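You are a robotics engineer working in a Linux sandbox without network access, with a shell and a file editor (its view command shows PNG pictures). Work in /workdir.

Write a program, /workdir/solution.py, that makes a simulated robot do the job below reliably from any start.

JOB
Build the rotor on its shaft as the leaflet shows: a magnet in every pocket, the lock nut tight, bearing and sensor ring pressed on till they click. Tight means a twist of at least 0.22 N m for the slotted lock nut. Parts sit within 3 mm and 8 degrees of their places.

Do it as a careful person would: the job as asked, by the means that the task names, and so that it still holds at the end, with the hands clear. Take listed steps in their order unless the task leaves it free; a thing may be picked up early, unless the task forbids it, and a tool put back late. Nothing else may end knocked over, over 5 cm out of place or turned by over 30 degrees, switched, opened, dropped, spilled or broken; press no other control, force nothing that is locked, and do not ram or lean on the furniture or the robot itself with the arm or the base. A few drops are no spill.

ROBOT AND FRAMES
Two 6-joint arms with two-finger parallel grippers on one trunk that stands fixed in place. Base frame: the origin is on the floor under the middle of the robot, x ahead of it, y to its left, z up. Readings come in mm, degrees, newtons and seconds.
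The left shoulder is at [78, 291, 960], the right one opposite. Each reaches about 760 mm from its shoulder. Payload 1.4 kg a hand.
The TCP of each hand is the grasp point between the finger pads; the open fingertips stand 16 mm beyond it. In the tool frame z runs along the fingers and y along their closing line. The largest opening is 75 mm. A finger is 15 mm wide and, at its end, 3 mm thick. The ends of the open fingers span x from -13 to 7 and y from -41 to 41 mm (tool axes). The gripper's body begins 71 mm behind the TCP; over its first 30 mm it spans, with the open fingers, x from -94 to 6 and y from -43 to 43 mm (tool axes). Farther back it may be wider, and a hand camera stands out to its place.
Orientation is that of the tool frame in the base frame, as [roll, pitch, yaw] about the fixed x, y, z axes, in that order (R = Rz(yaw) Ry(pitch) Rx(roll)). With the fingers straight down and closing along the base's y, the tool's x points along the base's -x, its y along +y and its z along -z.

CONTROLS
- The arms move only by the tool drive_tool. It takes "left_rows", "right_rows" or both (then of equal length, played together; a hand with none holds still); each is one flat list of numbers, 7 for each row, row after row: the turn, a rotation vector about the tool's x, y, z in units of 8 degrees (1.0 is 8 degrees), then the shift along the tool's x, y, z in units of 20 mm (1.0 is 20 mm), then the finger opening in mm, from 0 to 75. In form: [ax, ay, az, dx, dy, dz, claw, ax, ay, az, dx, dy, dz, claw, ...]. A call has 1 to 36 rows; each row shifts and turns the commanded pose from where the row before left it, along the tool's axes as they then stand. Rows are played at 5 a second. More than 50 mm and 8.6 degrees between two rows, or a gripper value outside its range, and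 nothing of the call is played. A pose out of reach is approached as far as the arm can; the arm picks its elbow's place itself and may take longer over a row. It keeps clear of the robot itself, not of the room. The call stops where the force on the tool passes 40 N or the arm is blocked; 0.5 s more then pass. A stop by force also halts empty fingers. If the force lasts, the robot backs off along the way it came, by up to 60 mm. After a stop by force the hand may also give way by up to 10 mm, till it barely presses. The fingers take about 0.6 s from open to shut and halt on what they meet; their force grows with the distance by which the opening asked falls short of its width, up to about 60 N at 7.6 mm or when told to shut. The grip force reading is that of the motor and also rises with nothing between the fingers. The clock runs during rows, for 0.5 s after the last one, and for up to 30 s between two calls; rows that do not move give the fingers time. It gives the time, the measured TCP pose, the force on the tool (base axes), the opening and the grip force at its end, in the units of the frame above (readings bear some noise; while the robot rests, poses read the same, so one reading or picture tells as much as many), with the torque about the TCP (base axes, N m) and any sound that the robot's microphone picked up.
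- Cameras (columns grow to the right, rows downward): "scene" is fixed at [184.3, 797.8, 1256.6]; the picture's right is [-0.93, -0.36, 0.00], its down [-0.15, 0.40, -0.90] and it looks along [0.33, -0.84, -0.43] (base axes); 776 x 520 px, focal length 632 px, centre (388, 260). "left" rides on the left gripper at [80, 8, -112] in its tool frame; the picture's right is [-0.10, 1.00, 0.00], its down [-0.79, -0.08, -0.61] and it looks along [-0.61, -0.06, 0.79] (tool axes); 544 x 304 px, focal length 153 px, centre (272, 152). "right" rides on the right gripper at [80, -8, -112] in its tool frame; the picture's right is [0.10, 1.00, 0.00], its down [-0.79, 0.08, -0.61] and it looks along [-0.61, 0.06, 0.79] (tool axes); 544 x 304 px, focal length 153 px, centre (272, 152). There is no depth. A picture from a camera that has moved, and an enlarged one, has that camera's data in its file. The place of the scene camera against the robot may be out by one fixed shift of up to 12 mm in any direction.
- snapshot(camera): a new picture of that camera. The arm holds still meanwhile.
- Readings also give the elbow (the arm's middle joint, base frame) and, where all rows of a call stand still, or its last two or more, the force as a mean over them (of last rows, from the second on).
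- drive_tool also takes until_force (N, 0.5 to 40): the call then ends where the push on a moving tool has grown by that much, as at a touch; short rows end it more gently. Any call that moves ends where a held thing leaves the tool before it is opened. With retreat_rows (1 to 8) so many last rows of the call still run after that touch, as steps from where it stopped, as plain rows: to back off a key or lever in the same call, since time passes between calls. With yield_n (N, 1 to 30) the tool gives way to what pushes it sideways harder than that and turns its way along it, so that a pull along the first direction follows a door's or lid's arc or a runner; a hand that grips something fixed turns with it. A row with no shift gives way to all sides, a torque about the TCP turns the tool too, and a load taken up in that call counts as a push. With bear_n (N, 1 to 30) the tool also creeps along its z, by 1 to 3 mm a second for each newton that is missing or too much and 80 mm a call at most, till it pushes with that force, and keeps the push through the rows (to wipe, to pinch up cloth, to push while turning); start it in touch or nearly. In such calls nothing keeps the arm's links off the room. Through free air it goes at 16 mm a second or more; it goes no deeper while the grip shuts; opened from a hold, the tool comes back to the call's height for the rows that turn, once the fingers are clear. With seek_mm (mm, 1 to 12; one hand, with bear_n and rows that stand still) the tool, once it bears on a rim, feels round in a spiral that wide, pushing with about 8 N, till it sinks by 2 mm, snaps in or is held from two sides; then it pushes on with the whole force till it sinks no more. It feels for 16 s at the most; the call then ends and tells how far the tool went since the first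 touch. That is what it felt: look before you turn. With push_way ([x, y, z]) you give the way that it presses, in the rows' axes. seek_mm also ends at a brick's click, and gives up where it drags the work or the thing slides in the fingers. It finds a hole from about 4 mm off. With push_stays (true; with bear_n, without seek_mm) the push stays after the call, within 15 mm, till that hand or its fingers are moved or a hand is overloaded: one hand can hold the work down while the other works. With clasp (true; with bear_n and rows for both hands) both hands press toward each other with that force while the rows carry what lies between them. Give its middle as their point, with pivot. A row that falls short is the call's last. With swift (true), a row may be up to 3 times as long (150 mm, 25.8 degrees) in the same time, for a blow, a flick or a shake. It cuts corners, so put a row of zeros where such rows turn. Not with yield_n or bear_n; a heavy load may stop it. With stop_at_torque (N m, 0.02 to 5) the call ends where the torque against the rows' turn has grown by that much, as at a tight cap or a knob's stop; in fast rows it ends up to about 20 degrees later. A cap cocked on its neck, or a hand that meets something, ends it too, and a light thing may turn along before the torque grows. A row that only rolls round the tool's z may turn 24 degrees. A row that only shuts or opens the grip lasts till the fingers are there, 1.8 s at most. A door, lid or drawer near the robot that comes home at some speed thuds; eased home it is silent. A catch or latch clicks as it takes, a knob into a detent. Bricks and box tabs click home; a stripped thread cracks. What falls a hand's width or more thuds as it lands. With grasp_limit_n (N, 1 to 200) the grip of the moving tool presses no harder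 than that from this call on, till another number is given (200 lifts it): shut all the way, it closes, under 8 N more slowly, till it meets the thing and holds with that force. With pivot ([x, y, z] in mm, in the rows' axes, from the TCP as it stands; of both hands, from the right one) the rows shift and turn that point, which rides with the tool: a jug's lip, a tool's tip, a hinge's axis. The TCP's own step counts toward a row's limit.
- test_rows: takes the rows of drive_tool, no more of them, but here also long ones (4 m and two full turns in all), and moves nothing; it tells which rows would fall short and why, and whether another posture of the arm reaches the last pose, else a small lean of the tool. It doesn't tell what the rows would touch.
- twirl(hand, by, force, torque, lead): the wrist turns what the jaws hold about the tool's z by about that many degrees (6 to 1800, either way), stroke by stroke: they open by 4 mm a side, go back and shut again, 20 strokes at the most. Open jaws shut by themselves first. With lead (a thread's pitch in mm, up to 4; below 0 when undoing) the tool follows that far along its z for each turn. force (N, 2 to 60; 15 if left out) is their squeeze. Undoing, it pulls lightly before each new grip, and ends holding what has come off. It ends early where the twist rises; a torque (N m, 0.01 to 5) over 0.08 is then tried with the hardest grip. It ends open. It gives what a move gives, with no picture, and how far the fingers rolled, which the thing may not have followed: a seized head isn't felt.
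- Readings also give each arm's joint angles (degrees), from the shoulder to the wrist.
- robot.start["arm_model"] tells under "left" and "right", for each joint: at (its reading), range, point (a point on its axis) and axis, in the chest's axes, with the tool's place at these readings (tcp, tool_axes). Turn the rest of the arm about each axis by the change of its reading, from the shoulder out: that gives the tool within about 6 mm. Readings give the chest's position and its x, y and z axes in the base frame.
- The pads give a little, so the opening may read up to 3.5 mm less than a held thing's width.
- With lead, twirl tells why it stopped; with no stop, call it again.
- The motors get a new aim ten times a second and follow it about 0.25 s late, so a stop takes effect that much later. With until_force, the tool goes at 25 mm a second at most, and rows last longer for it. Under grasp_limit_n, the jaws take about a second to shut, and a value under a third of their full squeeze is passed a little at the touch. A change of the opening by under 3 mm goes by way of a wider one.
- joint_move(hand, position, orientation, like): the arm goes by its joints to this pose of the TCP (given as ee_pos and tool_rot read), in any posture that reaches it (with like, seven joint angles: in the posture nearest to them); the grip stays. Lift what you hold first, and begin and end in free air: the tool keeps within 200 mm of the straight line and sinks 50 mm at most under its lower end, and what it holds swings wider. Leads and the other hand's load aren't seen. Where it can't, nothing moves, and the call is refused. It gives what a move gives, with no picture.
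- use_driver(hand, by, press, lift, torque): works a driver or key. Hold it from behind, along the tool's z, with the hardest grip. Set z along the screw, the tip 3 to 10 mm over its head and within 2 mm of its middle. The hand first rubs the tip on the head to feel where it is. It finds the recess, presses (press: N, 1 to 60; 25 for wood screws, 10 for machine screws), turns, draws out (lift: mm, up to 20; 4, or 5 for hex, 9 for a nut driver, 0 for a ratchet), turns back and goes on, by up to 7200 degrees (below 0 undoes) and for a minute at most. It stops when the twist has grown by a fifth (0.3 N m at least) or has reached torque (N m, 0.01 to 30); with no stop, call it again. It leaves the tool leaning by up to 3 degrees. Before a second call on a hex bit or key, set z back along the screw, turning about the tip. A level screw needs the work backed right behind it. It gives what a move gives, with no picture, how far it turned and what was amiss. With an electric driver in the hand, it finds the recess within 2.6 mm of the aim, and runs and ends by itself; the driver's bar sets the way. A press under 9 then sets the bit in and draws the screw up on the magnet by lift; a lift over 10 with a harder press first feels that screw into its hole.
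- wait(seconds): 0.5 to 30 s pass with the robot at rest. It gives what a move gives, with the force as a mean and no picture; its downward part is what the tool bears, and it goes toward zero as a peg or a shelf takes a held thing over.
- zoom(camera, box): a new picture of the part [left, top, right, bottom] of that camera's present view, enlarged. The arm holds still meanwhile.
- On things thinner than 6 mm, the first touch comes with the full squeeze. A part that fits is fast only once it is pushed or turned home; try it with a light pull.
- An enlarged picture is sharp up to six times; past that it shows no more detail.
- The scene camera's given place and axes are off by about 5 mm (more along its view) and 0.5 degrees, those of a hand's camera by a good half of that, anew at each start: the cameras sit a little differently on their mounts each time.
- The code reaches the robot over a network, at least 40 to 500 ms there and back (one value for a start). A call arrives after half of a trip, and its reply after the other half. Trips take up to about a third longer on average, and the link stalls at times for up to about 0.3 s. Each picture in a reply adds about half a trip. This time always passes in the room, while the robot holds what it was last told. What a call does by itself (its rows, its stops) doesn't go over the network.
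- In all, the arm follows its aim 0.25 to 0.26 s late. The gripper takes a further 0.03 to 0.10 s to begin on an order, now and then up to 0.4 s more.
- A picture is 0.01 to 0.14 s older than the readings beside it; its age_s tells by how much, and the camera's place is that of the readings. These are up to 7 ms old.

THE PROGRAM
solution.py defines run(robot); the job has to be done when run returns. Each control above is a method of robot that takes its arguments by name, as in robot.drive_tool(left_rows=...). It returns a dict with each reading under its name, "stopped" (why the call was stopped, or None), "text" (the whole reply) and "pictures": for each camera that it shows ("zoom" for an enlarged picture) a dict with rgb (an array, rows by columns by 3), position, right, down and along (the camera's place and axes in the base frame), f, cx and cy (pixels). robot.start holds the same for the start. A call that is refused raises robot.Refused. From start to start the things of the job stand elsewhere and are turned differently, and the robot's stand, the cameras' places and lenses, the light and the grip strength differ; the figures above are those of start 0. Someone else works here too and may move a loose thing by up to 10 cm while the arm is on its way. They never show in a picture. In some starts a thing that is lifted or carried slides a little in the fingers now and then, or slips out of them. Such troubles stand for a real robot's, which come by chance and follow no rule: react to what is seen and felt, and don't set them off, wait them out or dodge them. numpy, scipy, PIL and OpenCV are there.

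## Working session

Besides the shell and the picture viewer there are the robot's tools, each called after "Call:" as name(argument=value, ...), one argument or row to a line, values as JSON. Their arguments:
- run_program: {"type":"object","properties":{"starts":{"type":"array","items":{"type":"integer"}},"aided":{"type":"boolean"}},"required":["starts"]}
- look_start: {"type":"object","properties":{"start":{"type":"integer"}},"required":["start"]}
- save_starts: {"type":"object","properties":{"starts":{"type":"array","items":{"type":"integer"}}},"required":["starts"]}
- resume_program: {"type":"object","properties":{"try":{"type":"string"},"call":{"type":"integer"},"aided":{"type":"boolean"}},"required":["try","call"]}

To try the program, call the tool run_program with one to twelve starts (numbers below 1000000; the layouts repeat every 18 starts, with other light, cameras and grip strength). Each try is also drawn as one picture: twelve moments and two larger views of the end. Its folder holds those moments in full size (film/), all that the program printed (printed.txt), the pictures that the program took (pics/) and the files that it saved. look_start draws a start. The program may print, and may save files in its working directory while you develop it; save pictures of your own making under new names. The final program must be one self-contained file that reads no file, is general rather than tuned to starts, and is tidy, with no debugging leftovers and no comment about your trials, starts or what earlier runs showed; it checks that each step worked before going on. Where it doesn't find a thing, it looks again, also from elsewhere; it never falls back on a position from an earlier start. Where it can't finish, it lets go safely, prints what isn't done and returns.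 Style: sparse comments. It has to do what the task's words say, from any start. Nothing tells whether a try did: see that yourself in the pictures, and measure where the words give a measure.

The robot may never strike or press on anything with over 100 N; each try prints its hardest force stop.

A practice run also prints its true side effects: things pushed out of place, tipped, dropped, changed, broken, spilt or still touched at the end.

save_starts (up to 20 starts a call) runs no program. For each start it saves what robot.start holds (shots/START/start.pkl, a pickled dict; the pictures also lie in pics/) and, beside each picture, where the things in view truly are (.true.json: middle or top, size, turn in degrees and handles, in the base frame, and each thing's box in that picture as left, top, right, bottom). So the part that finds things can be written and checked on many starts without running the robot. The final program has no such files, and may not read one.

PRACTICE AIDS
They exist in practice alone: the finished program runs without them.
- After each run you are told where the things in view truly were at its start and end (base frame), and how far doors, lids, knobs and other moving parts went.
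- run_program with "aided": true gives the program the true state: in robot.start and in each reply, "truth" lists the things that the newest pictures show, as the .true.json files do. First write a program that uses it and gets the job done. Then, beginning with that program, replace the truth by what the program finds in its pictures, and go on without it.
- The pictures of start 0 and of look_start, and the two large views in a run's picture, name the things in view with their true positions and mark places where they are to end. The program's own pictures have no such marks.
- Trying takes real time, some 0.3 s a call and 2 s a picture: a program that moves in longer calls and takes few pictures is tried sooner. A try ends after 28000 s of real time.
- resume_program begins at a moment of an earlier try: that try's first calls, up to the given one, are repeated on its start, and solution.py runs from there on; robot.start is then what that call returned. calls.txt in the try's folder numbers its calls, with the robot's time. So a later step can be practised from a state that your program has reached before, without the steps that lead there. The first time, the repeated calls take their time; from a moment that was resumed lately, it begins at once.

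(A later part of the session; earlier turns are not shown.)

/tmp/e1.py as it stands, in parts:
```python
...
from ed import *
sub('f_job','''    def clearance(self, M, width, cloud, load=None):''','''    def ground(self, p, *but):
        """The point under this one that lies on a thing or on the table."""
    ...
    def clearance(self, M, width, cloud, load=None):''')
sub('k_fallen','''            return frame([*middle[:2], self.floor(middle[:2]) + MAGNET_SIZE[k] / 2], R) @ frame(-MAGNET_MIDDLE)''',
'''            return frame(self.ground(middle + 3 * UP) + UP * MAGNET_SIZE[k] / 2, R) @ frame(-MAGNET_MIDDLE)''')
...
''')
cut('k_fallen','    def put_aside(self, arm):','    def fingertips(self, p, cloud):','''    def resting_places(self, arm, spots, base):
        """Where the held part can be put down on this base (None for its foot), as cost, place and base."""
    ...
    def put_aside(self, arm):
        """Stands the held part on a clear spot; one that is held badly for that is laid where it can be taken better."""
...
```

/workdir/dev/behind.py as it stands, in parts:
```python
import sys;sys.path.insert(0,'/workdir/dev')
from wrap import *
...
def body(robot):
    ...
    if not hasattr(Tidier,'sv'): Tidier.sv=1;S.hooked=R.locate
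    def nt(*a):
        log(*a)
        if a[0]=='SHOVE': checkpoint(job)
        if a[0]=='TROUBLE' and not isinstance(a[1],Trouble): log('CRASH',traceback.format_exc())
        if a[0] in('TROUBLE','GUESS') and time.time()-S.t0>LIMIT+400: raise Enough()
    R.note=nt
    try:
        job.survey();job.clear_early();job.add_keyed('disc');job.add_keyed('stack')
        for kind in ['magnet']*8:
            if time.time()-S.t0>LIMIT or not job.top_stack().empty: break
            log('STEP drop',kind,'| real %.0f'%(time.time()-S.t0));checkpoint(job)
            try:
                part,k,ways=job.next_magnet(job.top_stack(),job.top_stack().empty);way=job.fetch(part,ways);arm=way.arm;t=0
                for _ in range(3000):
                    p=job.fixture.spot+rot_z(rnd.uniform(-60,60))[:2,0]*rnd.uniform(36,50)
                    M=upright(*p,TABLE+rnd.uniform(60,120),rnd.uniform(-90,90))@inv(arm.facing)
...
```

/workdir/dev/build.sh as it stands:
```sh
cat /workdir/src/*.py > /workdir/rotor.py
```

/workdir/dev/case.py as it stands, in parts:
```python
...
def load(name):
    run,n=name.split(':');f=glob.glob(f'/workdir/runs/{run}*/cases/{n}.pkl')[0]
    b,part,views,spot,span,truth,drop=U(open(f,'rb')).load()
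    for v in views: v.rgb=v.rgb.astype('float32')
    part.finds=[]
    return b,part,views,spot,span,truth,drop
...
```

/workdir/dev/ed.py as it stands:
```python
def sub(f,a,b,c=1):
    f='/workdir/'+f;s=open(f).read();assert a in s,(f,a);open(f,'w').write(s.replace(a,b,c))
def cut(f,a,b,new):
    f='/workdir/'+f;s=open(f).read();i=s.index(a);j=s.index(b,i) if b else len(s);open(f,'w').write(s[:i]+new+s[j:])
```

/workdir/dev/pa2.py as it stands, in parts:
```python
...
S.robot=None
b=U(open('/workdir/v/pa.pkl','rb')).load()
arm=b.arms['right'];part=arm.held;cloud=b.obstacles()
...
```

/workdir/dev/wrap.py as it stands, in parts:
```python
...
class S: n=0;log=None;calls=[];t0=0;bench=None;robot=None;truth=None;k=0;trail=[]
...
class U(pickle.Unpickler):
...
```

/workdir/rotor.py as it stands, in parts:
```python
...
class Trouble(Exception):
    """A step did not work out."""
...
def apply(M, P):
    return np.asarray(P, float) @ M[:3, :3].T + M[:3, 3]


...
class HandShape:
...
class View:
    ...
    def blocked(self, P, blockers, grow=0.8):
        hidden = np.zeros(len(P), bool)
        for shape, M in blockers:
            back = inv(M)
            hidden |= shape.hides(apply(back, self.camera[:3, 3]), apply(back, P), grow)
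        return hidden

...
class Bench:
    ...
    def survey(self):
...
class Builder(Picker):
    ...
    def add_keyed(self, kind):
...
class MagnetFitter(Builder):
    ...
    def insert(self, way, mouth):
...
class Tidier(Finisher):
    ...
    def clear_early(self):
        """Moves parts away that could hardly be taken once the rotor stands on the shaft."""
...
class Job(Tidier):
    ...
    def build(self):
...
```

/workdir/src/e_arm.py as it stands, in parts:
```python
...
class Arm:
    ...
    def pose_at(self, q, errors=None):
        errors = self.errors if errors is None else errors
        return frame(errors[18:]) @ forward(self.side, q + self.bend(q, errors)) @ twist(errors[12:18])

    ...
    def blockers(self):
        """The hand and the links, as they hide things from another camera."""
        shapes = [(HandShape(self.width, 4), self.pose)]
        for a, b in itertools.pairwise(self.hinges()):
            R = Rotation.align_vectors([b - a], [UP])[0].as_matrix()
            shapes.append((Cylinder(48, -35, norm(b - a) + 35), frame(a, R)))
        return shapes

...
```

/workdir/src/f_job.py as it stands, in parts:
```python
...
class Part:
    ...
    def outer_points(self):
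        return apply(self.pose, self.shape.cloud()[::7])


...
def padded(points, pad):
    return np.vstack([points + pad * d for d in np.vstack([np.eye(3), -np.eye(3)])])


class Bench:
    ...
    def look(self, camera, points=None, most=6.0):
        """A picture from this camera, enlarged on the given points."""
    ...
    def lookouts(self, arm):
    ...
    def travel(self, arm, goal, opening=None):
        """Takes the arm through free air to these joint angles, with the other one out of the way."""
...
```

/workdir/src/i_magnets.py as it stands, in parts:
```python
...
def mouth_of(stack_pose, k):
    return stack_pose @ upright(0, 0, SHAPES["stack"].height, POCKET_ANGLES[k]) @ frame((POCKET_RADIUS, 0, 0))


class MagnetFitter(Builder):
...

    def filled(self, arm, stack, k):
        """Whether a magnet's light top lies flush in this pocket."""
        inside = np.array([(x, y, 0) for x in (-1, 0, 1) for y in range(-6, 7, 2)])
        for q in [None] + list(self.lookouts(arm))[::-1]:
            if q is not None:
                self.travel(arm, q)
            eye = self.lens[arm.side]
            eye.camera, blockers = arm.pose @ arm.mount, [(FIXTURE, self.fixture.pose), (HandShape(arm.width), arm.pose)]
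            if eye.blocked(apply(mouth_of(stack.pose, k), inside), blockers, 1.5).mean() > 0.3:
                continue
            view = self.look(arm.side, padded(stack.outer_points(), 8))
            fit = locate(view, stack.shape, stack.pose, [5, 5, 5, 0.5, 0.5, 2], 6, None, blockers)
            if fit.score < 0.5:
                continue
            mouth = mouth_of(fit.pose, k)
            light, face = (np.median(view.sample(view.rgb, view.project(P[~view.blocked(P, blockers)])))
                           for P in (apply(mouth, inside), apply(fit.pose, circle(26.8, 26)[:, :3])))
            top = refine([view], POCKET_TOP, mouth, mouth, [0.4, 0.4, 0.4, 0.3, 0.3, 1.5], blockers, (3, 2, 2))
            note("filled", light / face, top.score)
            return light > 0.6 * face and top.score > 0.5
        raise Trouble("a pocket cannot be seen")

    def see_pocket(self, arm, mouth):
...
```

```bash
cd /workdir; sed -i "s/sub('f_job'/sub('src\/f_job.py'/; s/sub('k_fallen'/sub('src\/k_fallen.py'/; s/cut('k_fallen'/cut('src\/k_fallen.py'/" /tmp/e1.py; cat >> /tmp/e1.py <<'E'
cut('src/i_magnets.py','    def filled(self, arm, stack, k):','            view = self.look(arm.side, padded(stack.outer_points(), 8))','''    def filled(self, arm, stack, k):
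        """Whether a magnet's light top lies flush in this pocket; None if no hand can see it."""
        inside = np.array([(x, y, 0) for x in (-1, 0, 1) for y in range(-6, 7, 2)])
        for arm, q in [(arm, None)] + [(a, q) for a in (arm, arm.other) for q in list(self.lookouts(a))[::-1]]:
            eye, M = self.lens[arm.side], arm.pose if q is None else arm.pose_at(q)
            eye.camera, blockers = M @ arm.mount, [(FIXTURE, self.fixture.pose), (HandShape(arm.width), M)]
            if eye.blocked(apply(mouth_of(stack.pose, k), inside), blockers, 1.5).mean() > 0.3:
                continue
            if q is not None:
                self.travel(arm, q)
                blockers[1] = HandShape(arm.width), arm.pose
''')
sub('src/i_magnets.py','''            return light > 0.6 * face and top.score > 0.5
        raise Trouble("a pocket cannot be seen")
''','''            return light > 0.6 * face and top.score > 0.5
''')
E
python3 /tmp/e1.py; sed -n 44,75p src/i_magnets.py; cat src/e_arm.py
```

```text
    def add_magnet(self):
        stack = self.top_stack()
        magnet, k, ways_in = self.next_magnet(stack, stack.empty)
        way = self.fetch(magnet, ways_in)
        self.insert(way, facing(mouth_of(stack.pose, k), way))
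        magnet.pose = raised(mouth_of(stack.pose, k), -MAGNET_SIZE[2])
        if not self.filled(way.arm, stack, k):
            magnet.lose()
            raise Trouble("a magnet missed its pocket")
        self.note_filled(magnet, stack, k)

    def note_filled(self, magnet, stack, k):
        magnet.pose, magnet.built = raised(mouth_of(stack.pose, k), -MAGNET_SIZE[2]), True
        stack.empty.remove(k)

    def filled(self, arm, stack, k):
        """Whether a magnet's light top lies flush in this pocket; None if no hand can see it."""
        inside = np.array([(x, y, 0) for x in (-1, 0, 1) for y in range(-6, 7, 2)])
        for arm, q in [(arm, None)] + [(a, q) for a in (arm, arm.other) for q in list(self.lookouts(a))[::-1]]:
            eye, M = self.lens[arm.side], arm.pose if q is None else arm.pose_at(q)
            eye.camera, blockers = M @ arm.mount, [(FIXTURE, self.fixture.pose), (HandShape(arm.width), M)]
            if eye.blocked(apply(mouth_of(stack.pose, k), inside), blockers, 1.5).mean() > 0.3:
                continue
            if q is not None:
                self.travel(arm, q)
                blockers[1] = HandShape(arm.width), arm.pose
            view = self.look(arm.side, padded(stack.outer_points(), 8))
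            fit = locate(view, stack.shape, stack.pose, [5, 5, 5, 0.5, 0.5, 2], 6, None, blockers)
            if fit.score < 0.5:
                continue
            mouth = mouth_of(fit.pose, k)
            light, face = (np.median(view.sample(view.rgb, view.project(P[~view.blocked(P, blockers)])))
# ---------------------------------------------------------------- one arm

PLAY = np.array([0.18, 0.0, 0.0, 0.06, 0.16, 0.18])
FRICTION_LAG = np.array([0.35, 1.25, 1.1, 0.9, 0.8, 0.85])
STIFFNESS = np.array([1.4, 1.4, 1.4, 0.175, 0.175, 0.175])  # N m per degree
USUAL_SAG = np.array([0.0, 0.0, 0.2, 0.4, 0.35, 0.0])  # degrees per N m
PARK = np.array([0.0, -12.0, 100.0, 75.0, 0.0, 0.0])
FINGERS_DOWN = np.array([0.0, 10.0, 85.0, 85.0, 0.0, 0.0])
# An arm's errors: joint offsets, joint sag, a twist of the tool, a shift of the base.
ERROR_SPREAD = np.r_[0.5, 1, 1, 3, 3, 4, [0.15] * 6, [0.7] * 3, [0.25] * 3, [30] * 3]


def jacobian(side, q, point):
    """Shift (mm) and turn (degrees) of a point on the tool, in base axes, for one degree of each joint."""
    shoulder, elbow, knuckle, wrist, M = links(side, q)
    swing = rot_z(q[0])
    axes = np.array([UP, swing[:, 1], swing[:, 1], swing[:, 1],
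                     swing @ rot_y(q[1] + q[2] + q[3] - 180)[:, 0], -M[:3, 2]])
    pivots = np.array([SHOULDER[side], shoulder, elbow, knuckle, wrist, wrist])
    return np.vstack([np.radians(np.cross(axes, apply(M, point) - pivots)).T, axes.T])


def yielding(side, q, force, point=(0, 0, 0)):
    """How far the joints give way to a force on the tool."""
    return np.degrees(jacobian(side, q, point)[:3].T @ force) / 1000 / STIFFNESS


def own_weight(side, q):
    """Rough joint torques (N m) from the arm's own weight."""
    shoulder, elbow, knuckle, wrist, M = links(side, q)
    out, across = rot_z(q[0])[:, 0], rot_z(q[0])[:, 1]
    hand = apply(M, [-40, 0, -100])
    masses = [((shoulder + elbow) / 2, 1.0), ((elbow + knuckle) / 2, 1.0), ((knuckle + wrist) / 2, 0.5), (hand, 0.8)]
    pitch = [sum(m * (c - p) @ out for c, m in masses[i:]) for i, p in enumerate((shoulder, elbow, knuckle))]
    roll = -0.8 * ((hand - wrist) @ across) * math.cos(math.radians(q[1] + q[2] + q[3] - 180))
    return np.array([0, *pitch, roll, 0]) * 9.81e-3


class Arm:
    """Tracks what was commanded, where the links truly are, and how friction makes them trail."""

    def __init__(self, robot, side):
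        self.robot, self.side = robot, side
        self.errors = np.zeros(len(ERROR_SPREAD))
        self.mount = MOUNT[side]
        self.lag = {1: FRICTION_LAG.copy(), -1: FRICTION_LAG.copy()}
        self.play, self.way = np.zeros(6), np.ones(6)
        self.opening, self.weight = 75.0, 0.0
        self.held, self.grip = None, None
        self.clicked = False
        self.q, self.other = None, None
        self.read(robot.start)
        self.aim = self.q.copy()

    def read(self, reply):
        R = Rotation.from_euler("xyz", reply[self.side + "_tool_rot"], degrees=True).as_matrix()
        q = inverse(self.side, frame(reply[self.side + "_ee_pos"], R))
        if q is not None:
            if self.q is not None:
                self.play = np.clip(self.play + q - self.q, -PLAY, PLAY)
            self.q = q
        self.width = reply[self.side + "_gripper_width"]
        self.angles = [float(a) for a in reply[self.side + "_joint angles"]]
        self.torque = reply[self.side + "_ft_torque"][2]
        self.clicked |= any(word in str(reply.get("heard")) for word in ("snap", "click"))
        return reply

    @property
    def joints(self):
        return self.q - self.play

    def bend(self, q, errors):
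        return errors[:6] + (USUAL_SAG + errors[6:12]) * own_weight(self.side, q)

    def pose_at(self, q, errors=None):
        errors = self.errors if errors is None else errors
        return frame(errors[18:]) @ forward(self.side, q + self.bend(q, errors)) @ twist(errors[12:18])

    @property
    def pose(self):
        return self.pose_at(self.joints)

    @property
    def facing(self):
        return headed(self.grip)

    def solve(self, M):
        true = inverse(self.side, frame(-self.errors[18:]) @ M @ inv(twist(self.errors[12:18])))
        if true is None:
            return None
        return true - self.bend(true - self.bend(true, self.errors), self.errors)

    def lifted(self, q, z):
        """These joint angles with the shoulder raised till the tool is at least so high."""
        p = self.pose_at(q)[:3, 3] - SHOULDER[self.side]
        return q - [0, max(0.0, math.degrees((z - SHOULDER[self.side][2] - p[2]) / norm(p))), 0, 0, 0, 0]

    def hinges(self):
        return np.array(links(self.side, self.joints + self.bend(self.joints, self.errors))[:4]) + self.errors[18:]

    def blockers(self):
        """The hand and the links, as they hide things from another camera."""
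        shapes = [(HandShape(self.width, 4), self.pose)]
        for a, b in itertools.pairwise(self.hinges()):
            R = Rotation.align_vectors([b - a], [UP])[0].as_matrix()
            shapes.append((Cylinder(48, -35, norm(b - a) + 35), frame(a, R)))
        return shapes

    def sag(self, q):
        return yielding(self.side, q, -UP * self.weight)

    def rows(self, a, b):
        step = untwist(inv(forward(self.side, a)) @ forward(self.side, b))
        if norm(step[:3]) < 49 and norm(step[3:]) < 8.5:
            return [[*(step[3:] / 8), *(step[:3] / 20)]]
        return self.rows(a, (a + b) / 2) + self.rows((a + b) / 2, b)

    def send(self, aims, openings=None, **options):
        """Commands these joint angles, one row each."""
        openings = [self.opening] * len(aims) if openings is None else openings
        aims = [self.aim, *np.clip(aims, Q_MIN - [0, 0, 2, 0, 0, 0], Q_MAX)]
        rows = [[*row, opening] for a, b, opening in zip(aims, aims[1:], openings) for row in self.rows(a, b)]
        for i in range(0, len(rows), 36):
            flat = [float(x) for row in rows[i:i + 36] for x in row]
            reply = self.read(self.robot.drive_tool(**{self.side + "_rows": flat}, **options))
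            self.aim, self.opening = aims[-1], flat[-1]
            stopped = reply["stopped"] or "out of reach" in reply["text"]
            if stopped:
                self.other.read(reply)
                for arm in (self, self.other):
                    arm.aim = arm.q - arm.sag(arm.q)
            if self.held and (self.width < 0.8 or "left the tool" in reply["text"]):
                part = self.unload()
                part.lose()
                raise Trouble(f"a {part.kind} slipped out of the {self.side} hand")
            if stopped:
                if self.weight > 1:
                    self.renew(self.rest())
                raise Stopped(f"the {self.side} arm was stopped")

    def unload(self):
        part, part.pose = self.held, self.pose @ self.grip
        self.held, self.weight = None, 0.0
        return part

    def drag(self, q):
        """The shoulder's friction grows with its load."""
        return np.array([1, 0.24 + 0.12 * (1 + self.weight / 12) * abs(own_weight(self.side, q)[1]), 1, 1, 1, 1])

    def rest(self):
        """The command under which friction holds the arm where it is, with no push."""
        return self.q + (self.lag[1] - self.lag[-1]) / 2 * self.drag(self.q) - self.sag(self.q)

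    def lead(self, path, moving=True):
        """Commands that make the links follow a path of joint angles in spite of friction and play."""
        aims, last = [], self.joints
        slack = self.aim - self.q + self.sag(self.q)
        way, stirred = self.way.copy(), np.zeros(6, bool)
        for q in path:
            go = (abs(q - last) > 0.02) & moving
            way, last, stirred = np.where(go, np.sign(q - last), way), np.where(go, q, last), stirred | go
            lag = np.where(way > 0, self.lag[1], self.lag[-1]) * self.drag(q)
            lag = np.where(abs(q - self.joints) < 0.5, np.maximum(lag, way * slack), lag)
            aims.append(np.where(stirred, q + way * (PLAY + lag) - self.sag(q), self.rest()))
        self.way = way
        return aims

    def follow(self, path, speed=40.0, moving=True, learn=True, ease=0.8, opening=None):
        """Moves through these joint angles, easing in and out; speed is in mm per row. A new opening is taken halfway."""
        path = np.vstack([self.joints, path])
        poses = [forward(self.side, q) for q in path]
        steps = [untwist(inv(a) @ b) for a, b in itertools.pairwise(poses)]
        marks = np.cumsum([0] + [max(norm(s[:3]) / speed, norm(s[3:]) / 7.5, 1e-6) for s in steps])
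        n = math.ceil((1 + ease / 2) * marks[-1]) + 1
        t = np.arange(1, n + 1) / n
        t = ((1 - ease) * t + ease * t * t * (3 - 2 * t)) * marks[-1]
        before = self.q
        aims = self.lead(np.array([np.interp(t, marks, column) for column in path.T]).T, moving)
        openings = None if opening is None else [self.opening] * (n // 2 - 1) + [float(opening)] * (n - n // 2 + 3)
        self.send(aims + aims[-1:] * 2, openings)
        if learn:
            trail = (self.aim - self.q + self.sag(self.q)) * self.way / self.drag(self.q)
            for j in np.flatnonzero((self.q - before) * self.way > 0.25):
                lag = self.lag[self.way[j]]
                lag[j] += 0.3 * np.clip(trail[j] - lag[j], -0.5, 0.5)

    def line(self, goal):
        """Joint angles along the straight way from here to this pose."""
        start = self.pose
        step = untwist(inv(start) @ goal)
        n = max(1, math.ceil(norm(step[:3]) / 6), math.ceil(norm(step[3:]) / 4))
        path = [self.solve(between(start, goal, k / n)) for k in range(1, n + 1)]
        if min(map(margin, path)) < 0:
            raise Trouble("a pose is out of reach")
        return path

    def move(self, goal, speed=15.0, learn=True):
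        self.follow(self.line(goal), speed, learn=learn)

    def rise(self, by):
        """Goes straight up, or as nearly so as the arm can."""
        goal = raised(self.pose, by)
        try:
            path = self.line(goal)
        except Trouble:
            path = [self.joints - np.eye(6)[1] * self.drift(np.zeros(3))[1] * by]
        try:
            self.follow(path, 15)
        except Stopped:
            if (goal - self.pose)[2, 3] > by / 2:
                raise

    def step_for(self, point, shift, turn=0.0, moving=(1, 3, 4, 5)):
        """The change of the joints that shifts a point on the tool; the elbow and the swing are left alone."""
        if norm(shift[:2]) > 16 or abs(shift[2]) > 22:
            raise Trouble(f"the {self.side} hand is far off its aim")
        J = jacobian(self.side, self.joints, point)
        weight = np.array([1, 1, 1 if 1 in moving else 0.1, 0.03, 0.03, 0.5])
        step = np.zeros(6)
        step[list(moving)] = np.linalg.lstsq(J[:, moving] * weight[:, None], np.r_[shift, 0, 0, turn] * weight, None)[0]
        return step

    def drift(self, point):
        """How a point on the tool moves as the shoulder alone lowers it by 1 mm."""
        way = np.cross(rot_z(self.q[0])[:, 1], apply(self.pose, point) - self.hinges()[0])
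        return way / -way[2], math.degrees(1 / -way[2])

    def lower(self, point, by):
        shoulder = np.eye(6)[1]
        self.follow([self.joints + shoulder * self.drift(point)[1] * by], 3, shoulder > 0, learn=False)

    def trim(self, point, miss, turn=0.0):
        """A small correction of a point on the tool: by the wrist, and by the shoulder for the height."""
        step = self.step_for(point, miss, turn, (1, 3, 4, 5) if abs(miss[2]) > 1 else (3, 4, 5))
        self.follow([self.joints + step], moving=abs(step) > [0, 0, 0, 0.025, 0.035, 0.15], learn=False)

    def press(self, point, force):
        """Bears straight down on a point with this force, then eases off."""
        push = yielding(self.side, self.q, -UP * force, point)
        with contextlib.suppress(Stopped):
            self.send([self.rest() + push * k for k in np.linspace(0.1, 1.2, 12).clip(max=1)])
        self.ease()

    def ease(self):
        self.send(np.linspace(self.aim, self.rest(), 5)[1:])

    def jump(self, q):
        """An absolute command. Rows add up with small errors; after this the command is known again."""
        M = forward(self.side, q)
        angles = Rotation.from_matrix(M[:3, :3]).as_euler("xyz", degrees=True)
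        self.read(self.robot.joint_move(hand=self.side, position=M[:3, 3].tolist(), orientation=angles.tolist(), like=self.angles))
        self.aim = np.array(q, float)

    def renew(self, aim):
        with contextlib.suppress(self.robot.Refused):
            self.jump(aim)

    def settle(self):
        self.read(self.robot.wait(seconds=0.8))

    def fingers(self, opening, limit=None):
        options = {} if limit is None else {"grasp_limit_n": limit}
        self.send([self.aim] * 3, [float(opening)] * 3, **options)
```

```bash
cd /workdir; python3 - <<'E'
import sys;sys.path.insert(0,'/workdir/dev')
from ed import *
sub('dev/behind.py',"job.survey();job.clear_early();job.add_keyed('disc');job.add_keyed('stack')","job.survey();sl=job.steps_left;job.steps_left=lambda: [s for s in sl() if s[0] in('lower disc','lower stack')];job.build();del job.steps_left")
E
sh dev/build.sh; cp dev/behind.py solution.py; python3 -c "import rotor"; cat > dev/pa3.py <<'E'
import sys;sys.path.insert(0,'/workdir/dev')
from replay import *
S.robot=None
b=U(open('/workdir/v/pa.pkl','rb')).load()
arm=b.arms['right'];b.free_spots=lambda p:[np.array(a,float) for a in [(400,0),(400,-110),(400,-280)]];b.set_down=lambda *a:print(a[1:]);R.note=print
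t=time.time();b.put_aside(arm);print(time.time()-t)
for p in ([*b.fixture.spot+[40,0],770],[*b.fixture.spot+[26,0],770],[*b.fixture.spot+[60,0],745],[400,0,742.3]): print(b.ground(np.array(p)))
E
python3 dev/pa3.py
```

```text
ASIDE 2.1138563492873987 [400.   0. 740.   0.   0.  30.] True -43.82612003831135
(array([[  0.87,  -0.5 ,   0.  , 400.  ],
       [  0.5 ,   0.87,   0.  ,   0.  ],
       [  0.  ,   0.  ,   1.  , 740.  ],
       [  0.  ,   0.  ,   0.  ,   1.  ]]), array([[ 0. , -0. , -1. ,  2.3],
       [ 0. ,  1. , -0. ,  0. ],
       [ 1. ,  0. ,  0. , 12. ],
       [ 0. ,  0. ,  0. ,  1. ]]))
1.480187177658081
[570.7  150.31 754.  ]
[556.7  150.31 754.  ]
[590.7  150.31 740.  ]
[400.   0. 740.]
```

Call:
run_program(
  starts=[194,195,197,198],
  aided=true,
)

```text
start 194: the program ran to its end; ended at 2681 s after 1016 calls; force stops 0; side effects: none; picture: runs/056_start194/film.png
truly, at the start (base frame, mm): balance disc middle [403.0, 111.0, 744.0], turned 147.0 degrees; lamination stack middle [458.0, 556.0, 753.0], turned 75.0 degrees; magnet blank middle [479.0, 401.0, 756.0], turned -21.0 degrees; magnet blank middle [462.0, 357.0, 756.0], turned -21.0 degrees; magnet blank middle [445.0, 312.0, 756.0], turned -21.0 degrees; magnet blank middle [524.0, 384.0, 756.0], turned -21.0 degrees; magnet blank middle [507.0, 340.0, 756.0], turned -21.0 degrees; magnet blank middle [490.0, 295.0, 756.0], turned -21.0 degrees; lamination stack middle [335.0, 275.0, 753.0], turned 90.0 degrees; magnet blank middle [401.0, -59.0, 756.0], turned 35.0 degrees; magnet blank middle [429.0, -98.0, 756.0], turned 35.0 degrees; magnet blank middle [456.0, -138.0, 756.0], turned 35.0 degrees; magnet blank middle [441.0, -32.0, 756.0], turned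 35.0 degrees; magnet blank middle [468.0, -71.0, 756.0], turned 35.0 degrees; magnet blank middle [495.0, -110.0, 756.0], turned 35.0 degrees; balance disc middle [590.0, 1.0, 744.0], turned 123.0 degrees
truly, at the end (base frame, mm): balance disc middle [530.0, 150.0, 795.0], turned -90.0 degrees; lamination stack middle [530.0, 150.0, 812.0], turned -91.0 degrees; magnet blank middle [572.0, 150.0, 766.0], turned -73.0 degrees; magnet blank middle [461.0, 356.0, 756.0], turned -20.0 degrees; magnet blank middle [445.0, 311.0, 756.0], turned -20.0 degrees; magnet blank middle [523.0, 384.0, 756.0], turned -20.0 degrees; magnet blank middle [506.0, 339.0, 756.0], turned -20.0 degrees; magnet blank middle [490.0, 294.0, 756.0], turned -20.0 degrees; lamination stack middle [335.0, 275.0, 753.0], turned 90.0 degrees; magnet blank middle [401.0, -59.0, 756.0], turned 35.0 degrees; magnet blank middle [429.0, -98.0, 756.0], turned 35.0 degrees; magnet blank middle [456.0, -138.0, 756.0], turned 35.0 degrees; magnet blank middle [441.0, -32.0, 756.0], turned 35.0 degrees; magnet blank middle [468.0, -71.0, 756.0], turned 35.0 degrees; magnet blank middle [495.0, -110.0, 756.0], turned 35.0 degrees; balance disc middle [590.0, 1.0, 744.0], turned 123.0 degrees
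m-
calls 1016 real 1915 in calls 1154

start 195: the program ran to its end; ended at 2393 s after 977 calls; force stops 0; side effects: none; picture: runs/056_start195/film.png
truly, at the start (base frame, mm): balance disc middle [524.0, 172.0, 744.0], turned -15.0 degrees; lamination stack middle [366.0, 22.0, 753.0], turned 175.0 degrees; magnet blank middle [374.0, 302.0, 756.0], turned -15.0 degrees; magnet blank middle [362.0, 256.0, 756.0], turned -15.0 degrees; magnet blank middle [350.0, 209.0, 756.0], turned -15.0 degrees; magnet blank middle [420.0, 290.0, 756.0], turned -15.0 degrees; magnet blank middle [408.0, 244.0, 756.0], turned -15.0 degrees; magnet blank middle [396.0, 197.0, 756.0], turned -15.0 degrees; lamination stack middle [331.0, -61.0, 753.0], turned -15.0 degrees; magnet blank middle [355.0, -135.0, 756.0], turned 1.0 degrees; magnet blank middle [356.0, -183.0, 756.0], turned 1.0 degrees; magnet blank middle [357.0, -231.0, 756.0], turned 1.0 degrees; magnet blank middle [403.0, -134.0, 756.0], turned 1.0 degrees; magnet blank middle [404.0, -182.0, 756.0], turned 1.0 degrees; magnet blank middle [405.0, -230.0, 756.0], turned 1.0 degrees; balance disc middle [489.0, -92.0, 744.0], turned -41.0 degrees
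truly, at the end (base frame, mm): balance disc middle [480.0, 0.0, 795.0], turned -89.0 degrees; lamination stack middle [366.0, 22.0, 753.0], turned 175.0 degrees; magnet blank middle [374.0, 302.0, 756.0], turned -14.0 degrees; magnet blank middle [362.0, 256.0, 756.0], turned -14.0 degrees; magnet blank middle [350.0, 209.0, 756.0], turned -14.0 degrees; magnet blank middle [421.0, 290.0, 756.0], turned -15.0 degrees; magnet blank middle [491.0, 19.0, 813.0], turned -121.0 degrees; magnet blank middle [397.0, 197.0, 756.0], turned -15.0 degrees; lamination stack middle [480.0, 0.0, 812.0], turned -90.0 degrees; magnet blank middle [356.0, -135.0, 756.0], turned 1.0 degrees; magnet blank middle [356.0, -184.0, 756.0], turned 1.0 degrees; magnet blank middle [357.0, -232.0, 756.0], turned 1.0 degrees; magnet blank middle [491.0, -19.0, 813.0], turned 121.0 degrees; magnet blank middle [404.0, -183.0, 756.0], turned 1.0 degrees; magnet blank middle [519.0, -1.0, 756.0], turned -115.0 degrees; balance disc middle [489.0, -92.0, 744.0], turned -41.0 degrees
m+ m+ m-
calls 977 real 1887 in calls 1103

start 197: the program ran to its end; ended at 2055 s after 859 calls; force stops 0; side effects: none; picture: runs/056_start197/film.png
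truly, at the start (base frame, mm): balance disc middle [655.0, 238.0, 744.0], turned 129.0 degrees; lamination stack middle [640.0, -2.0, 753.0], turned 64.0 degrees; magnet blank middle [494.0, 250.0, 756.0], turned 11.0 degrees; magnet blank middle [504.0, 202.0, 756.0], turned 11.0 degrees; magnet blank middle [513.0, 155.0, 756.0], turned 11.0 degrees; magnet blank middle [542.0, 259.0, 756.0], turned 11.0 degrees; magnet blank middle [551.0, 212.0, 756.0], turned 11.0 degrees; magnet blank middle [560.0, 164.0, 756.0], turned 11.0 degrees; lamination stack middle [405.0, -73.0, 753.0], turned 12.0 degrees; magnet blank middle [471.0, -209.0, 756.0], turned 23.0 degrees; magnet blank middle [489.0, -253.0, 756.0], turned 23.0 degrees; magnet blank middle [508.0, -297.0, 756.0], turned 23.0 degrees; magnet blank middle [515.0, -190.0, 756.0], turned 23.0 degrees; magnet blank middle [534.0, -234.0, 756.0], turned 23.0 degrees; magnet blank middle [552.0, -278.0, 756.0], turned 23.0 degrees; balance disc middle [665.0, -131.0, 744.0], turned -101.0 degrees
truly, at the end (base frame, mm): balance disc middle [655.0, 238.0, 744.0], turned 129.0 degrees; lamination stack middle [640.0, -2.0, 753.0], turned 64.0 degrees; magnet blank middle [494.0, 250.0, 756.0], turned 11.0 degrees; magnet blank middle [504.0, 202.0, 756.0], turned 11.0 degrees; magnet blank middle [513.0, 155.0, 756.0], turned 11.0 degrees; magnet blank middle [542.0, 259.0, 756.0], turned 11.0 degrees; magnet blank middle [551.0, 212.0, 756.0], turned 11.0 degrees; magnet blank middle [560.0, 164.0, 756.0], turned 11.0 degrees; lamination stack middle [530.0, -50.0, 812.0], turned -90.0 degrees; magnet blank middle [488.0, -251.0, 756.0], turned 23.0 degrees; magnet blank middle [507.0, -295.0, 756.0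], turned 23.0 degrees; magnet blank middle [513.0, -188.0, 756.0], turned 23.0 degrees; magnet blank middle [532.0, -232.0, 756.0], turned 23.0 degrees; magnet blank middle [561.0, -70.0, 766.0], turned -13.0 degrees; balance disc middle [530.0, -50.0, 795.0], turned -88.0 degrees; slotted lock nut middle [325.0, -258.0, 745.0], turned -122.0 degrees
m+ m-
calls 859 real 1666 in calls 937

start 198: the program ran to its end; ended at 2280 s after 925 calls; force stops 0; side effects: none; picture: runs/056_start198/film.png
truly, at the start (base frame, mm): balance disc middle [587.0, 90.0, 744.0], turned -92.0 degrees; lamination stack middle [512.0, 292.0, 753.0], turned 83.0 degrees; magnet blank middle [313.0, 284.0, 756.0], turned -18.0 degrees; magnet blank middle [299.0, 238.0, 756.0], turned -18.0 degrees; magnet blank middle [284.0, 192.0, 756.0], turned -18.0 degrees; magnet blank middle [359.0, 269.0, 756.0], turned -18.0 degrees; magnet blank middle [344.0, 224.0, 756.0], turned -18.0 degrees; magnet blank middle [330.0, 178.0, 756.0], turned -18.0 degrees; lamination stack middle [427.0, -228.0, 753.0], turned -92.0 degrees; magnet blank middle [412.0, -28.0, 756.0], turned 7.0 degrees; magnet blank middle [418.0, -75.0, 756.0], turned 7.0 degrees; magnet blank middle [424.0, -123.0, 756.0], turned 7.0 degrees; magnet blank middle [460.0, -22.0, 756.0], turned 7.0 degrees; magnet blank middle [465.0, -69.0, 756.0], turned 7.0 degrees; magnet blank middle [471.0, -117.0, 756.0], turned 7.0 degrees; balance disc middle [301.0, -160.0, 744.0], turned 87.0 degrees
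truly, at the end (base frame, mm): balance disc middle [480.0, 100.0, 795.0], turned -90.0 degrees; lamination stack middle [512.0, 292.0, 753.0], turned 83.0 degrees; magnet blank middle [313.0, 284.0, 756.0], turned -17.0 degrees; magnet blank middle [525.0, 102.0, 766.0], turned -16.0 degrees; magnet blank middle [284.0, 192.0, 756.0], turned -17.0 degrees; magnet blank middle [359.0, 269.0, 756.0], turned -17.0 degrees; magnet blank middle [345.0, 224.0, 756.0], turned -17.0 degrees; magnet blank middle [330.0, 178.0, 756.0], turned -17.0 degrees; lamination stack middle [480.0, 100.0, 812.0], turned -91.0 degrees; magnet blank middle [412.0, -28.0, 756.0], turned 7.0 degrees; magnet blank middle [418.0, -75.0, 756.0], turned 7.0 degrees; magnet blank middle [424.0, -123.0, 756.0], turned 7.0 degrees; magnet blank middle [460.0, -22.0, 756.0], turned 7.0 degrees; magnet blank middle [465.0, -69.0, 756.0], turned 7.0 degrees; magnet blank middle [471.0, -117.0, 756.0], turned 7.0 degrees; balance disc middle [301.0, -160.0, 744.0], turned 87.0 degrees
time

calls 925 real 1902 in calls 1002
```

```bash
cd /workdir; for s in 194 195 197 198; do echo "== $s"; grep -v " mv \|filled\|hover\|trim\|touch\|drag \| seen\|CHECKPOINT\| at \[" runs/056_start$s/log.txt | cut -c1-140 | awk '/INJECT/{p=1} p' | grep -v "GUESS magnet 0 \|GUESS magnet 0\.[012]" | head -42; done
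```

```text
== 194
[124] INJECT magnet [568. 139. 838.] t 0.00
[126] TROUBLE a magnet slipped out of the left hand
[146] GUESS magnet 0.4350376383358911 (array([569.05, 139.33, 762.56]), array([0., 0., 1.]))
[152] AGAIN magnet 0 False
[163] GUESS magnet 0.5772909386893469 (array([573.64, 143.21, 764.35]), array([-0.,  0.,  1.]))
[169] AGAIN magnet 0.4731949533327178 (array([566.75, 137.61, 767.23]), array([ 0., -0.,  1.]))
[172] AGAIN magnet 0 False
[241] GUESS magnet 0.5941796922542144 (array([572.23, 143.54, 765.1 ]), array([ 0.01,  0.  , -1.  ]))
[247] AGAIN magnet 0.509686974971621 (array([566.07, 134.27, 768.31]), array([0.01, 0.  , 1.  ]))
[250] AGAIN magnet 0 False
[269] GUESS magnet 0.44342392683207005 (array([574.2 , 147.22, 764.41]), array([-0.01, -0.  ,  1.  ]))
[275] AGAIN magnet 0.4652562999923729 (array([567.18, 137.61, 767.08]), array([ 0., -0.,  1.]))
[278] AGAIN magnet 0 False
[419] GUESS magnet 0.3644810369350019 (array([565.78, 136.82, 761.74]), array([ 0.,  1., -0.]))
[425] AGAIN magnet 0 False
[436] GUESS magnet 0.5816926106213303 (array([573.13, 142.73, 764.44]), array([-0.,  0.,  1.]))
[442] AGAIN magnet 0.46502161086278404 (array([566.08, 136.97, 767.02]), array([ 0., -0.,  1.]))
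[445] AGAIN magnet 0 False
[514] GUESS magnet 0.7343274569833945 (array([571.6 , 142.65, 765.63]), array([ 0.,  0., -1.]))
[514] FOUND magnet [571.61 142.67 765.88] [ 0. -0.  1.]
[514] SHOVE [571.61 142.67 765.88] [ 2.08 11.82  0.  ] right [ 30.06  77.01  47.09   9.96  30.37 -61.99]
[524] TROUBLE a magnet has fallen where no hand can take it
[561] GUESS magnet 0.507884560393186 (array([580.  , 153.06, 765.05]), array([-0.,  0.,  1.]))
[567] AGAIN magnet 0 False
[624] GUESS magnet 0.47184435232136496 (array([576.29, 146.75, 766.73]), array([-0.01, -0.  ,  1.  ]))
[630] AGAIN magnet 0 False
[652] GUESS magnet 0.666442645120785 (array([576.21, 153.38, 765.93]), array([0., 0., 1.]))
[658] AGAIN magnet 0 False
[803] GUESS magnet 0.4426297670995841 (array([579.55, 157.68, 763.86]), array([-0.,  0.,  1.]))
[809] AGAIN magnet 0 False
[875] GUESS magnet 0.41539260905328396 (array([557.22, 148.03, 765.88]), array([-0.  ,  0.01, -1.  ]))
[881] AGAIN magnet 0.22781194178724729 (array([552.08, 132.55, 766.78]), array([-0.  ,  0.04, -1.  ]))
[903] GUESS magnet 0.5357823083036762 (array([576.71, 155.15, 765.32]), array([ 0., -0.,  1.]))
[909] AGAIN magnet 0 False
[1016] HOPELESS a magnet was not found again
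== 195
[138] INJECT magnet [503.  38. 839.] t 0.00
[139] HEARD thud
[140] TROUBLE a magnet slipped out of the right hand
[162] GUESS magnet 0.7059179889828782 (array([503.64,  36.08, 764.4 ]), array([-0.01, -0.  , -1.  ]))
[162] FOUND magnet [503.58  36.04 765.9 ] [-0.01  0.    1.  ]
[162] HOLD 18.004895497804636 left (40, Grip(width=np.float64(16.6), opening=np.float64(30.6), height=np.float64(14.0), setback=np.float64(-
[173] width 16.1
[176] ASIDE 9.30188203786127e-05 [405. 105. 740.   0.   0. -30.] False 40.163097628331535
[185] CHECK magnet  [404. 105. 752.] ([407.0, 104.0, 752.0], 0, [740.0, 764.0]) 80s
[185] PLAN magnet 3.938735037408695 left 30 16.6 330.04559336757154 -60.19078904693566 False
[193] width 15.8
[208] USED True
[208] STEP drop magnet | real 411
[208] PLAN magnet 5.2598210075937715 left 45 16.6 -14.308590096287388 299.8092109530644 False
[215] width 15.9
[219] INJECT magnet [507.  40. 844.] t 0.00
[220] HEARD thud
[221] TROUBLE a magnet slipped out of the left hand
[254] GUESS magnet 0.6773647191408423 (array([621.75,  83.75, 747.13]), array([-0.01,  1.  ,  0.  ]))
[260] AGAIN magnet 0.7499588434775653 (array([621.48,  85.02, 748.41]), array([0.01, 1.  , 0.01]))
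[260] FOUND magnet [621.48  85.02 748.41] [0.01 1.   0.01]
[260] HOLD 15.483578569257023 left (55, Grip(width=np.float64(24.0), opening=np.float64(38.0), height=np.float64(-3.414767430049096), setbac
[270] width 22.0
[273] ASIDE 1.2006613767771928 [390. -60. 740.   0.   0. -45.] True 136.56211395854749
[280] HOLD 1.1945067644999854 right (55, Grip(width=np.float64(4.6), opening=np.float64(18.6), height=np.float64(-3.5), setback=np.float64(1
[285] HOLD 2.6125115569570876 right (55, Grip(width=np.float64(4.6), opening=np.float64(18.6), height=np.float64(-3.9949394280428123), setba
[292] width 4.0
[295] ASIDE 1.1215044874844955 [ 405. -300.  740.    0.    0.  -60.] False -37.3396554620769
[302] CHECK magnet  [ 403. -300.  752.] ([399.0, -289.0, 748.0], 90, [740.0, 757.0]) 148s
[302] PLAN magnet 4.4503479620984105 right 30 16.6 30.141297964555548 59.809210953064344 False
[305] TROUBLE a magnet is not where it was
[316] GUESS magnet 0.7874574593317712 (array([ 398.43, -289.45,  747.66]), array([-0.,  1., -0.]))
[316] FOUND magnet [ 398.43 -289.45  748.33] [-0. -1.  0.]
[316] HOLD 3.79535986502989 left (50, Grip(width=np.float64(4.6), opening=np.float64(18.6), height=np.float64(-3.570066703170596), setback=n
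[329] width 3.9
[332] ASIDE 1.8516632927898389 [405. 105. 740.   0.   0.  45.] False -41.947837321481806
[340] PLAN magnet 5.1261044097031 left 45 16.6 -44.731540592743144 299.8092109530644 False
[343] TROUBLE a magnet is not where it was
[354] GUESS magnet 0.8042642696555324 (array([394.12,  95.59, 749.43]), array([-0.01,  1.  , -0.  ]))
[354] FOUND magnet [394.12  95.59 749.43] [-0.01 -1.    0.  ]
[354] HOLD 1.0055565218014564 right (55, Grip(width=np.float64(4.6), opening=np.float64(18.6), height=np.float64(-3.4872175795337625), setba
[365] width 4.0
== 197
[134] INJECT magnet [550. -84. 847.] t 0.00
[135] HEARD thud
[136] TROUBLE a magnet slipped out of the right hand
[156] GUESS magnet 0.5912245857252411 (array([557.97, -75.76, 754.31]), array([-1.  ,  0.03,  0.04]))
[162] AGAIN magnet 0.30764686043595846 (array([548.23, -74.96, 760.1 ]), array([-0.05,  1.  ,  0.07]))
[173] GUESS magnet 0.41770566810896753 (array([549.33, -79.41, 761.17]), array([-1.  ,  0.02,  0.07]))
[179] AGAIN magnet 0.1 (array([ 508.29, -297.29,  757.83]), array([ 0., -0.,  1.]))
[222] GUESS magnet 0.6912200017149254 (array([558.21, -76.16, 755.06]), array([-1.  , -0.01,  0.02]))
[222] FOUND magnet [558.21 -76.16 756.5 ] [-1.   -0.01  0.02]
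[222] SHOVE [558.21 -76.16 756.5 ] [34.47 28.93  0.  ] right [ 9.05 64.63 64.88 32.43 49.45  8.83]
[230] TROUBLE a magnet has fallen where no hand can take it
[240] GUESS magnet 0.8389817446590816 (array([600.62, -76.97, 742.01]), array([-1.  , -0.  , -0.02]))
[240] FOUND magnet [600.62 -76.97 742.51] [-1.    0.    0.02]
[240] SHOVE [600.62 -76.97 742.51] [ -7.81 -44.32   0.  ] right [ 10.82  72.54  58.67  14.22  41.46 -44.48]
[249] TROUBLE a magnet has fallen where no hand can take it
[259] GUESS magnet 0.8869281700462781 (array([ 595.25, -111.2 ,  741.15]), array([-1.  ,  0.01,  0.01]))
[259] FOUND magnet [ 595.25 -111.2   742.51] [-1.    0.01  0.01]
[259] HOLD 17.440453917481573 right (40, Grip(width=np.float64(16.6), opening=np.float64(30.6), height=np.float64(-2.659379143383262), setba
[266] width 15.5
[269] ASIDE 2.0001903796857636 [ 405. -105.  740.    0.    0.   30.] True -49.969430122383294
[277] HOLD 2.0001326001425657 right (50, Grip(width=np.float64(16.6), opening=np.float64(30.6), height=np.float64(-2.599999999999909), setba
[288] width 15.6
[291] ASIDE 1.2705819939826648 [ 405. -285.  740.    0.    0.  -60.] False -40.88500664745822
[298] CHECK magnet  [ 405. -285.  752.] None 309s
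[298] PLAN magnet 5.64663780949823 right 40 4.6 389.78543030717003 389.6399221652171 False
[305] width 3.7
[323] USED True
[323] STEP drop magnet | real 585
[323] PLAN magnet 5.760920965321487 right 35 16.6 22.98710520883608 -0.3600778347828837 False
[330] width 15.9
[335] INJECT magnet [561. -72. 847.] t 0.00
[336] HEARD thud
[337] TROUBLE a magnet slipped out of the right hand
[358] GUESS magnet 0.5817780508105825 (array([562.35, -70.48, 764.08]), array([-0.04, -0.03,  1.  ]))
[364] AGAIN magnet 0.19306814031443384 (array([544.75, -80.24, 765.02]), array([-0.06,  0.04, -1.  ]))
[375] GUESS magnet 0.3897974929935253 (array([556.66, -66.26, 767.75]), array([0.  , 0.05, 1.  ]))
[381] AGAIN magnet 0.1451348200665269 (array([ 488.14, -252.23,  757.22]), array([-0., -0.,  1.]))
[415] GUESS magnet 0.3391289484063719 (array([556.55, -72.66, 766.11]), array([-0.01,  0.01, -1.  ]))
[426] GUESS magnet 0.4214572087516122 (array([557.19, -72.08, 766.23]), array([-0.  ,  0.06,  1.  ]))
[432] AGAIN magnet 0.1 (array([ 507.09, -296.33,  757.32]), array([-0., -0.,  1.]))
[443] GUESS magnet 0.5758706894644132 (array([562.46, -70.5 , 765.19]), array([-0.01,  0.  ,  1.  ]))
[449] AGAIN magnet 0.18863490347606007 (array([544.31, -80.15, 765.16]), array([-0.06,  0.04, -1.  ]))
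== 198
[156] INJECT magnet [524. 102. 820.] t 0.00
[158] TROUBLE a magnet slipped out of the right hand
[191] GUESS magnet 0.5725393204855306 (array([524.53, 103.95, 763.45]), array([ 0.01, -0.01,  1.  ]))
[197] AGAIN magnet 0 False
[220] GUESS magnet 0.3784758719278959 (array([ 567.3 , -556.42,  741.65]), array([-1.  ,  0.06, -0.  ]))
[226] AGAIN magnet 0.45508506742305205 (array([ 543.03, -551.35,  749.39]), array([ 0.03,  1.  , -0.01]))
[235] AGAIN magnet 0.367697408537408 (array([ 528.89, -557.05,  741.51]), array([-1.  , -0.01,  0.  ]))
[244] GUESS magnet 0.649992029291652 (array([ 546.55, -558.  ,  743.38]), array([-1.  , -0.  ,  0.01]))
[250] AGAIN magnet 0.4862057293308158 (array([ 524.95, -551.6 ,  749.4 ]), array([ 0.03,  1.  , -0.  ]))
[259] AGAIN magnet 0.3699515762841509 (array([ 513.94, -559.28,  741.52]), array([-1.  ,  0.01, -0.  ]))
[275] GUESS magnet 0.34974400782098103 (array([ 521.69, -557.09,  740.08]), array([-1.,  0., -0.]))
[305] GUESS magnet 0.34523691229137216 (array([ 521.57, -554.95,  740.23]), array([-1.,  0.,  0.]))
[349] GUESS magnet 0.5181995011626211 (array([525.63, 108.49, 763.3 ]), array([0.01, 1.  , 0.06]))
[355] AGAIN magnet 0 False
[409] GUESS magnet 0.30376237624193914 (array([285.43, 267.7 , 757.78]), array([-0.23,  0.71,  0.67]))
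[421] GUESS magnet 0.506287775574859 (array([ 539.83, -559.27,  742.06]), array([-1.,  0., -0.]))
[427] AGAIN magnet 0.39945345584764785 (array([ 528.57, -561.06,  741.11]), array([-1.,  0.,  0.]))
[436] AGAIN magnet 0.4367164751794837 (array([ 518.98, -558.61,  740.97]), array([-1.  ,  0.01, -0.  ]))
[445] GUESS magnet 0.34403083067202084 (array([ 604.13, -557.57,  742.61]), array([-0.93,  0.37,  0.03]))
[490] GUESS magnet 0.3537113357357613 (array([ 574.79, -561.13,  740.68]), array([-1., -0.,  0.]))
[512] GUESS magnet 0.313175125942205 (array([ 334.61, -297.69,  740.9 ]), array([-0.99,  0.07,  0.09]))
[591] GUESS magnet 0.5922210139813567 (array([523.75, 102.81, 763.59]), array([ 0., -0.,  1.]))
[597] AGAIN magnet 0 False
[629] GUESS magnet 0.5383073100675921 (array([ 534.1 , -558.61,  747.54]), array([ 0.,  1., -0.]))
[638] AGAIN magnet 0.44648982771390866 (array([ 534.39, -555.92,  752.  ]), array([-0.  , -0.01,  1.  ]))
[647] AGAIN magnet 0.36546764782728663 (array([ 522.71, -557.7 ,  741.64]), array([-1.,  0., -0.]))
[656] GUESS magnet 0.37689677054430165 (array([ 556.78, -559.83,  747.43]), array([0.01, 1.  , 0.01]))
[662] AGAIN magnet 0.49954979572861635 (array([ 534.87, -550.85,  747.88]), array([ 0.03,  1.  , -0.02]))
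[671] AGAIN magnet 0.38658099763646475 (array([ 546.45, -557.22,  742.77]), array([-1.,  0., -0.]))
[687] GUESS magnet 0.3509664071146057 (array([ 527.46, -557.29,  749.31]), array([-0.  ,  1.  ,  0.02]))
[699] AGAIN magnet 0.3399366490605334 (array([ 554.55, -561.15,  741.39]), array([-1., -0., -0.]))
[708] AGAIN magnet 0.357794072291595 (array([ 546.04, -558.23,  739.51]), array([-1.  ,  0.01, -0.01]))
[717] GUESS magnet 0.40738828514801523 (array([ 475.05, -558.17,  741.12]), array([-1.  ,  0.03,  0.  ]))
[729] AGAIN magnet 0.3045003760441374 (array([ 483.62, -556.6 ,  741.44]), array([-1.,  0., -0.]))
[738] AGAIN magnet 0.23936925651359614 (array([ 495.9 , -555.83,  742.52]), array([-1.  ,  0.01,  0.01]))
[794] GUESS magnet 0.48688872023087015 (array([523.55, 103.52, 766.74]), array([-0.12,  0.22, -0.97]))
[800] AGAIN magnet 0 False
[852] TEXT drive_tool None | left hand out of reach, approached as far as the arm can: row 9 (row 9: the arm would meet the robot's body; sh
[854] TROUBLE the left arm was stopped
[887] GUESS magnet 0.5893189606148417 (array([524.57, 103.83, 763.55]), array([ 0.01, -0.01,  1.  ]))
[893] AGAIN magnet 0 False
```

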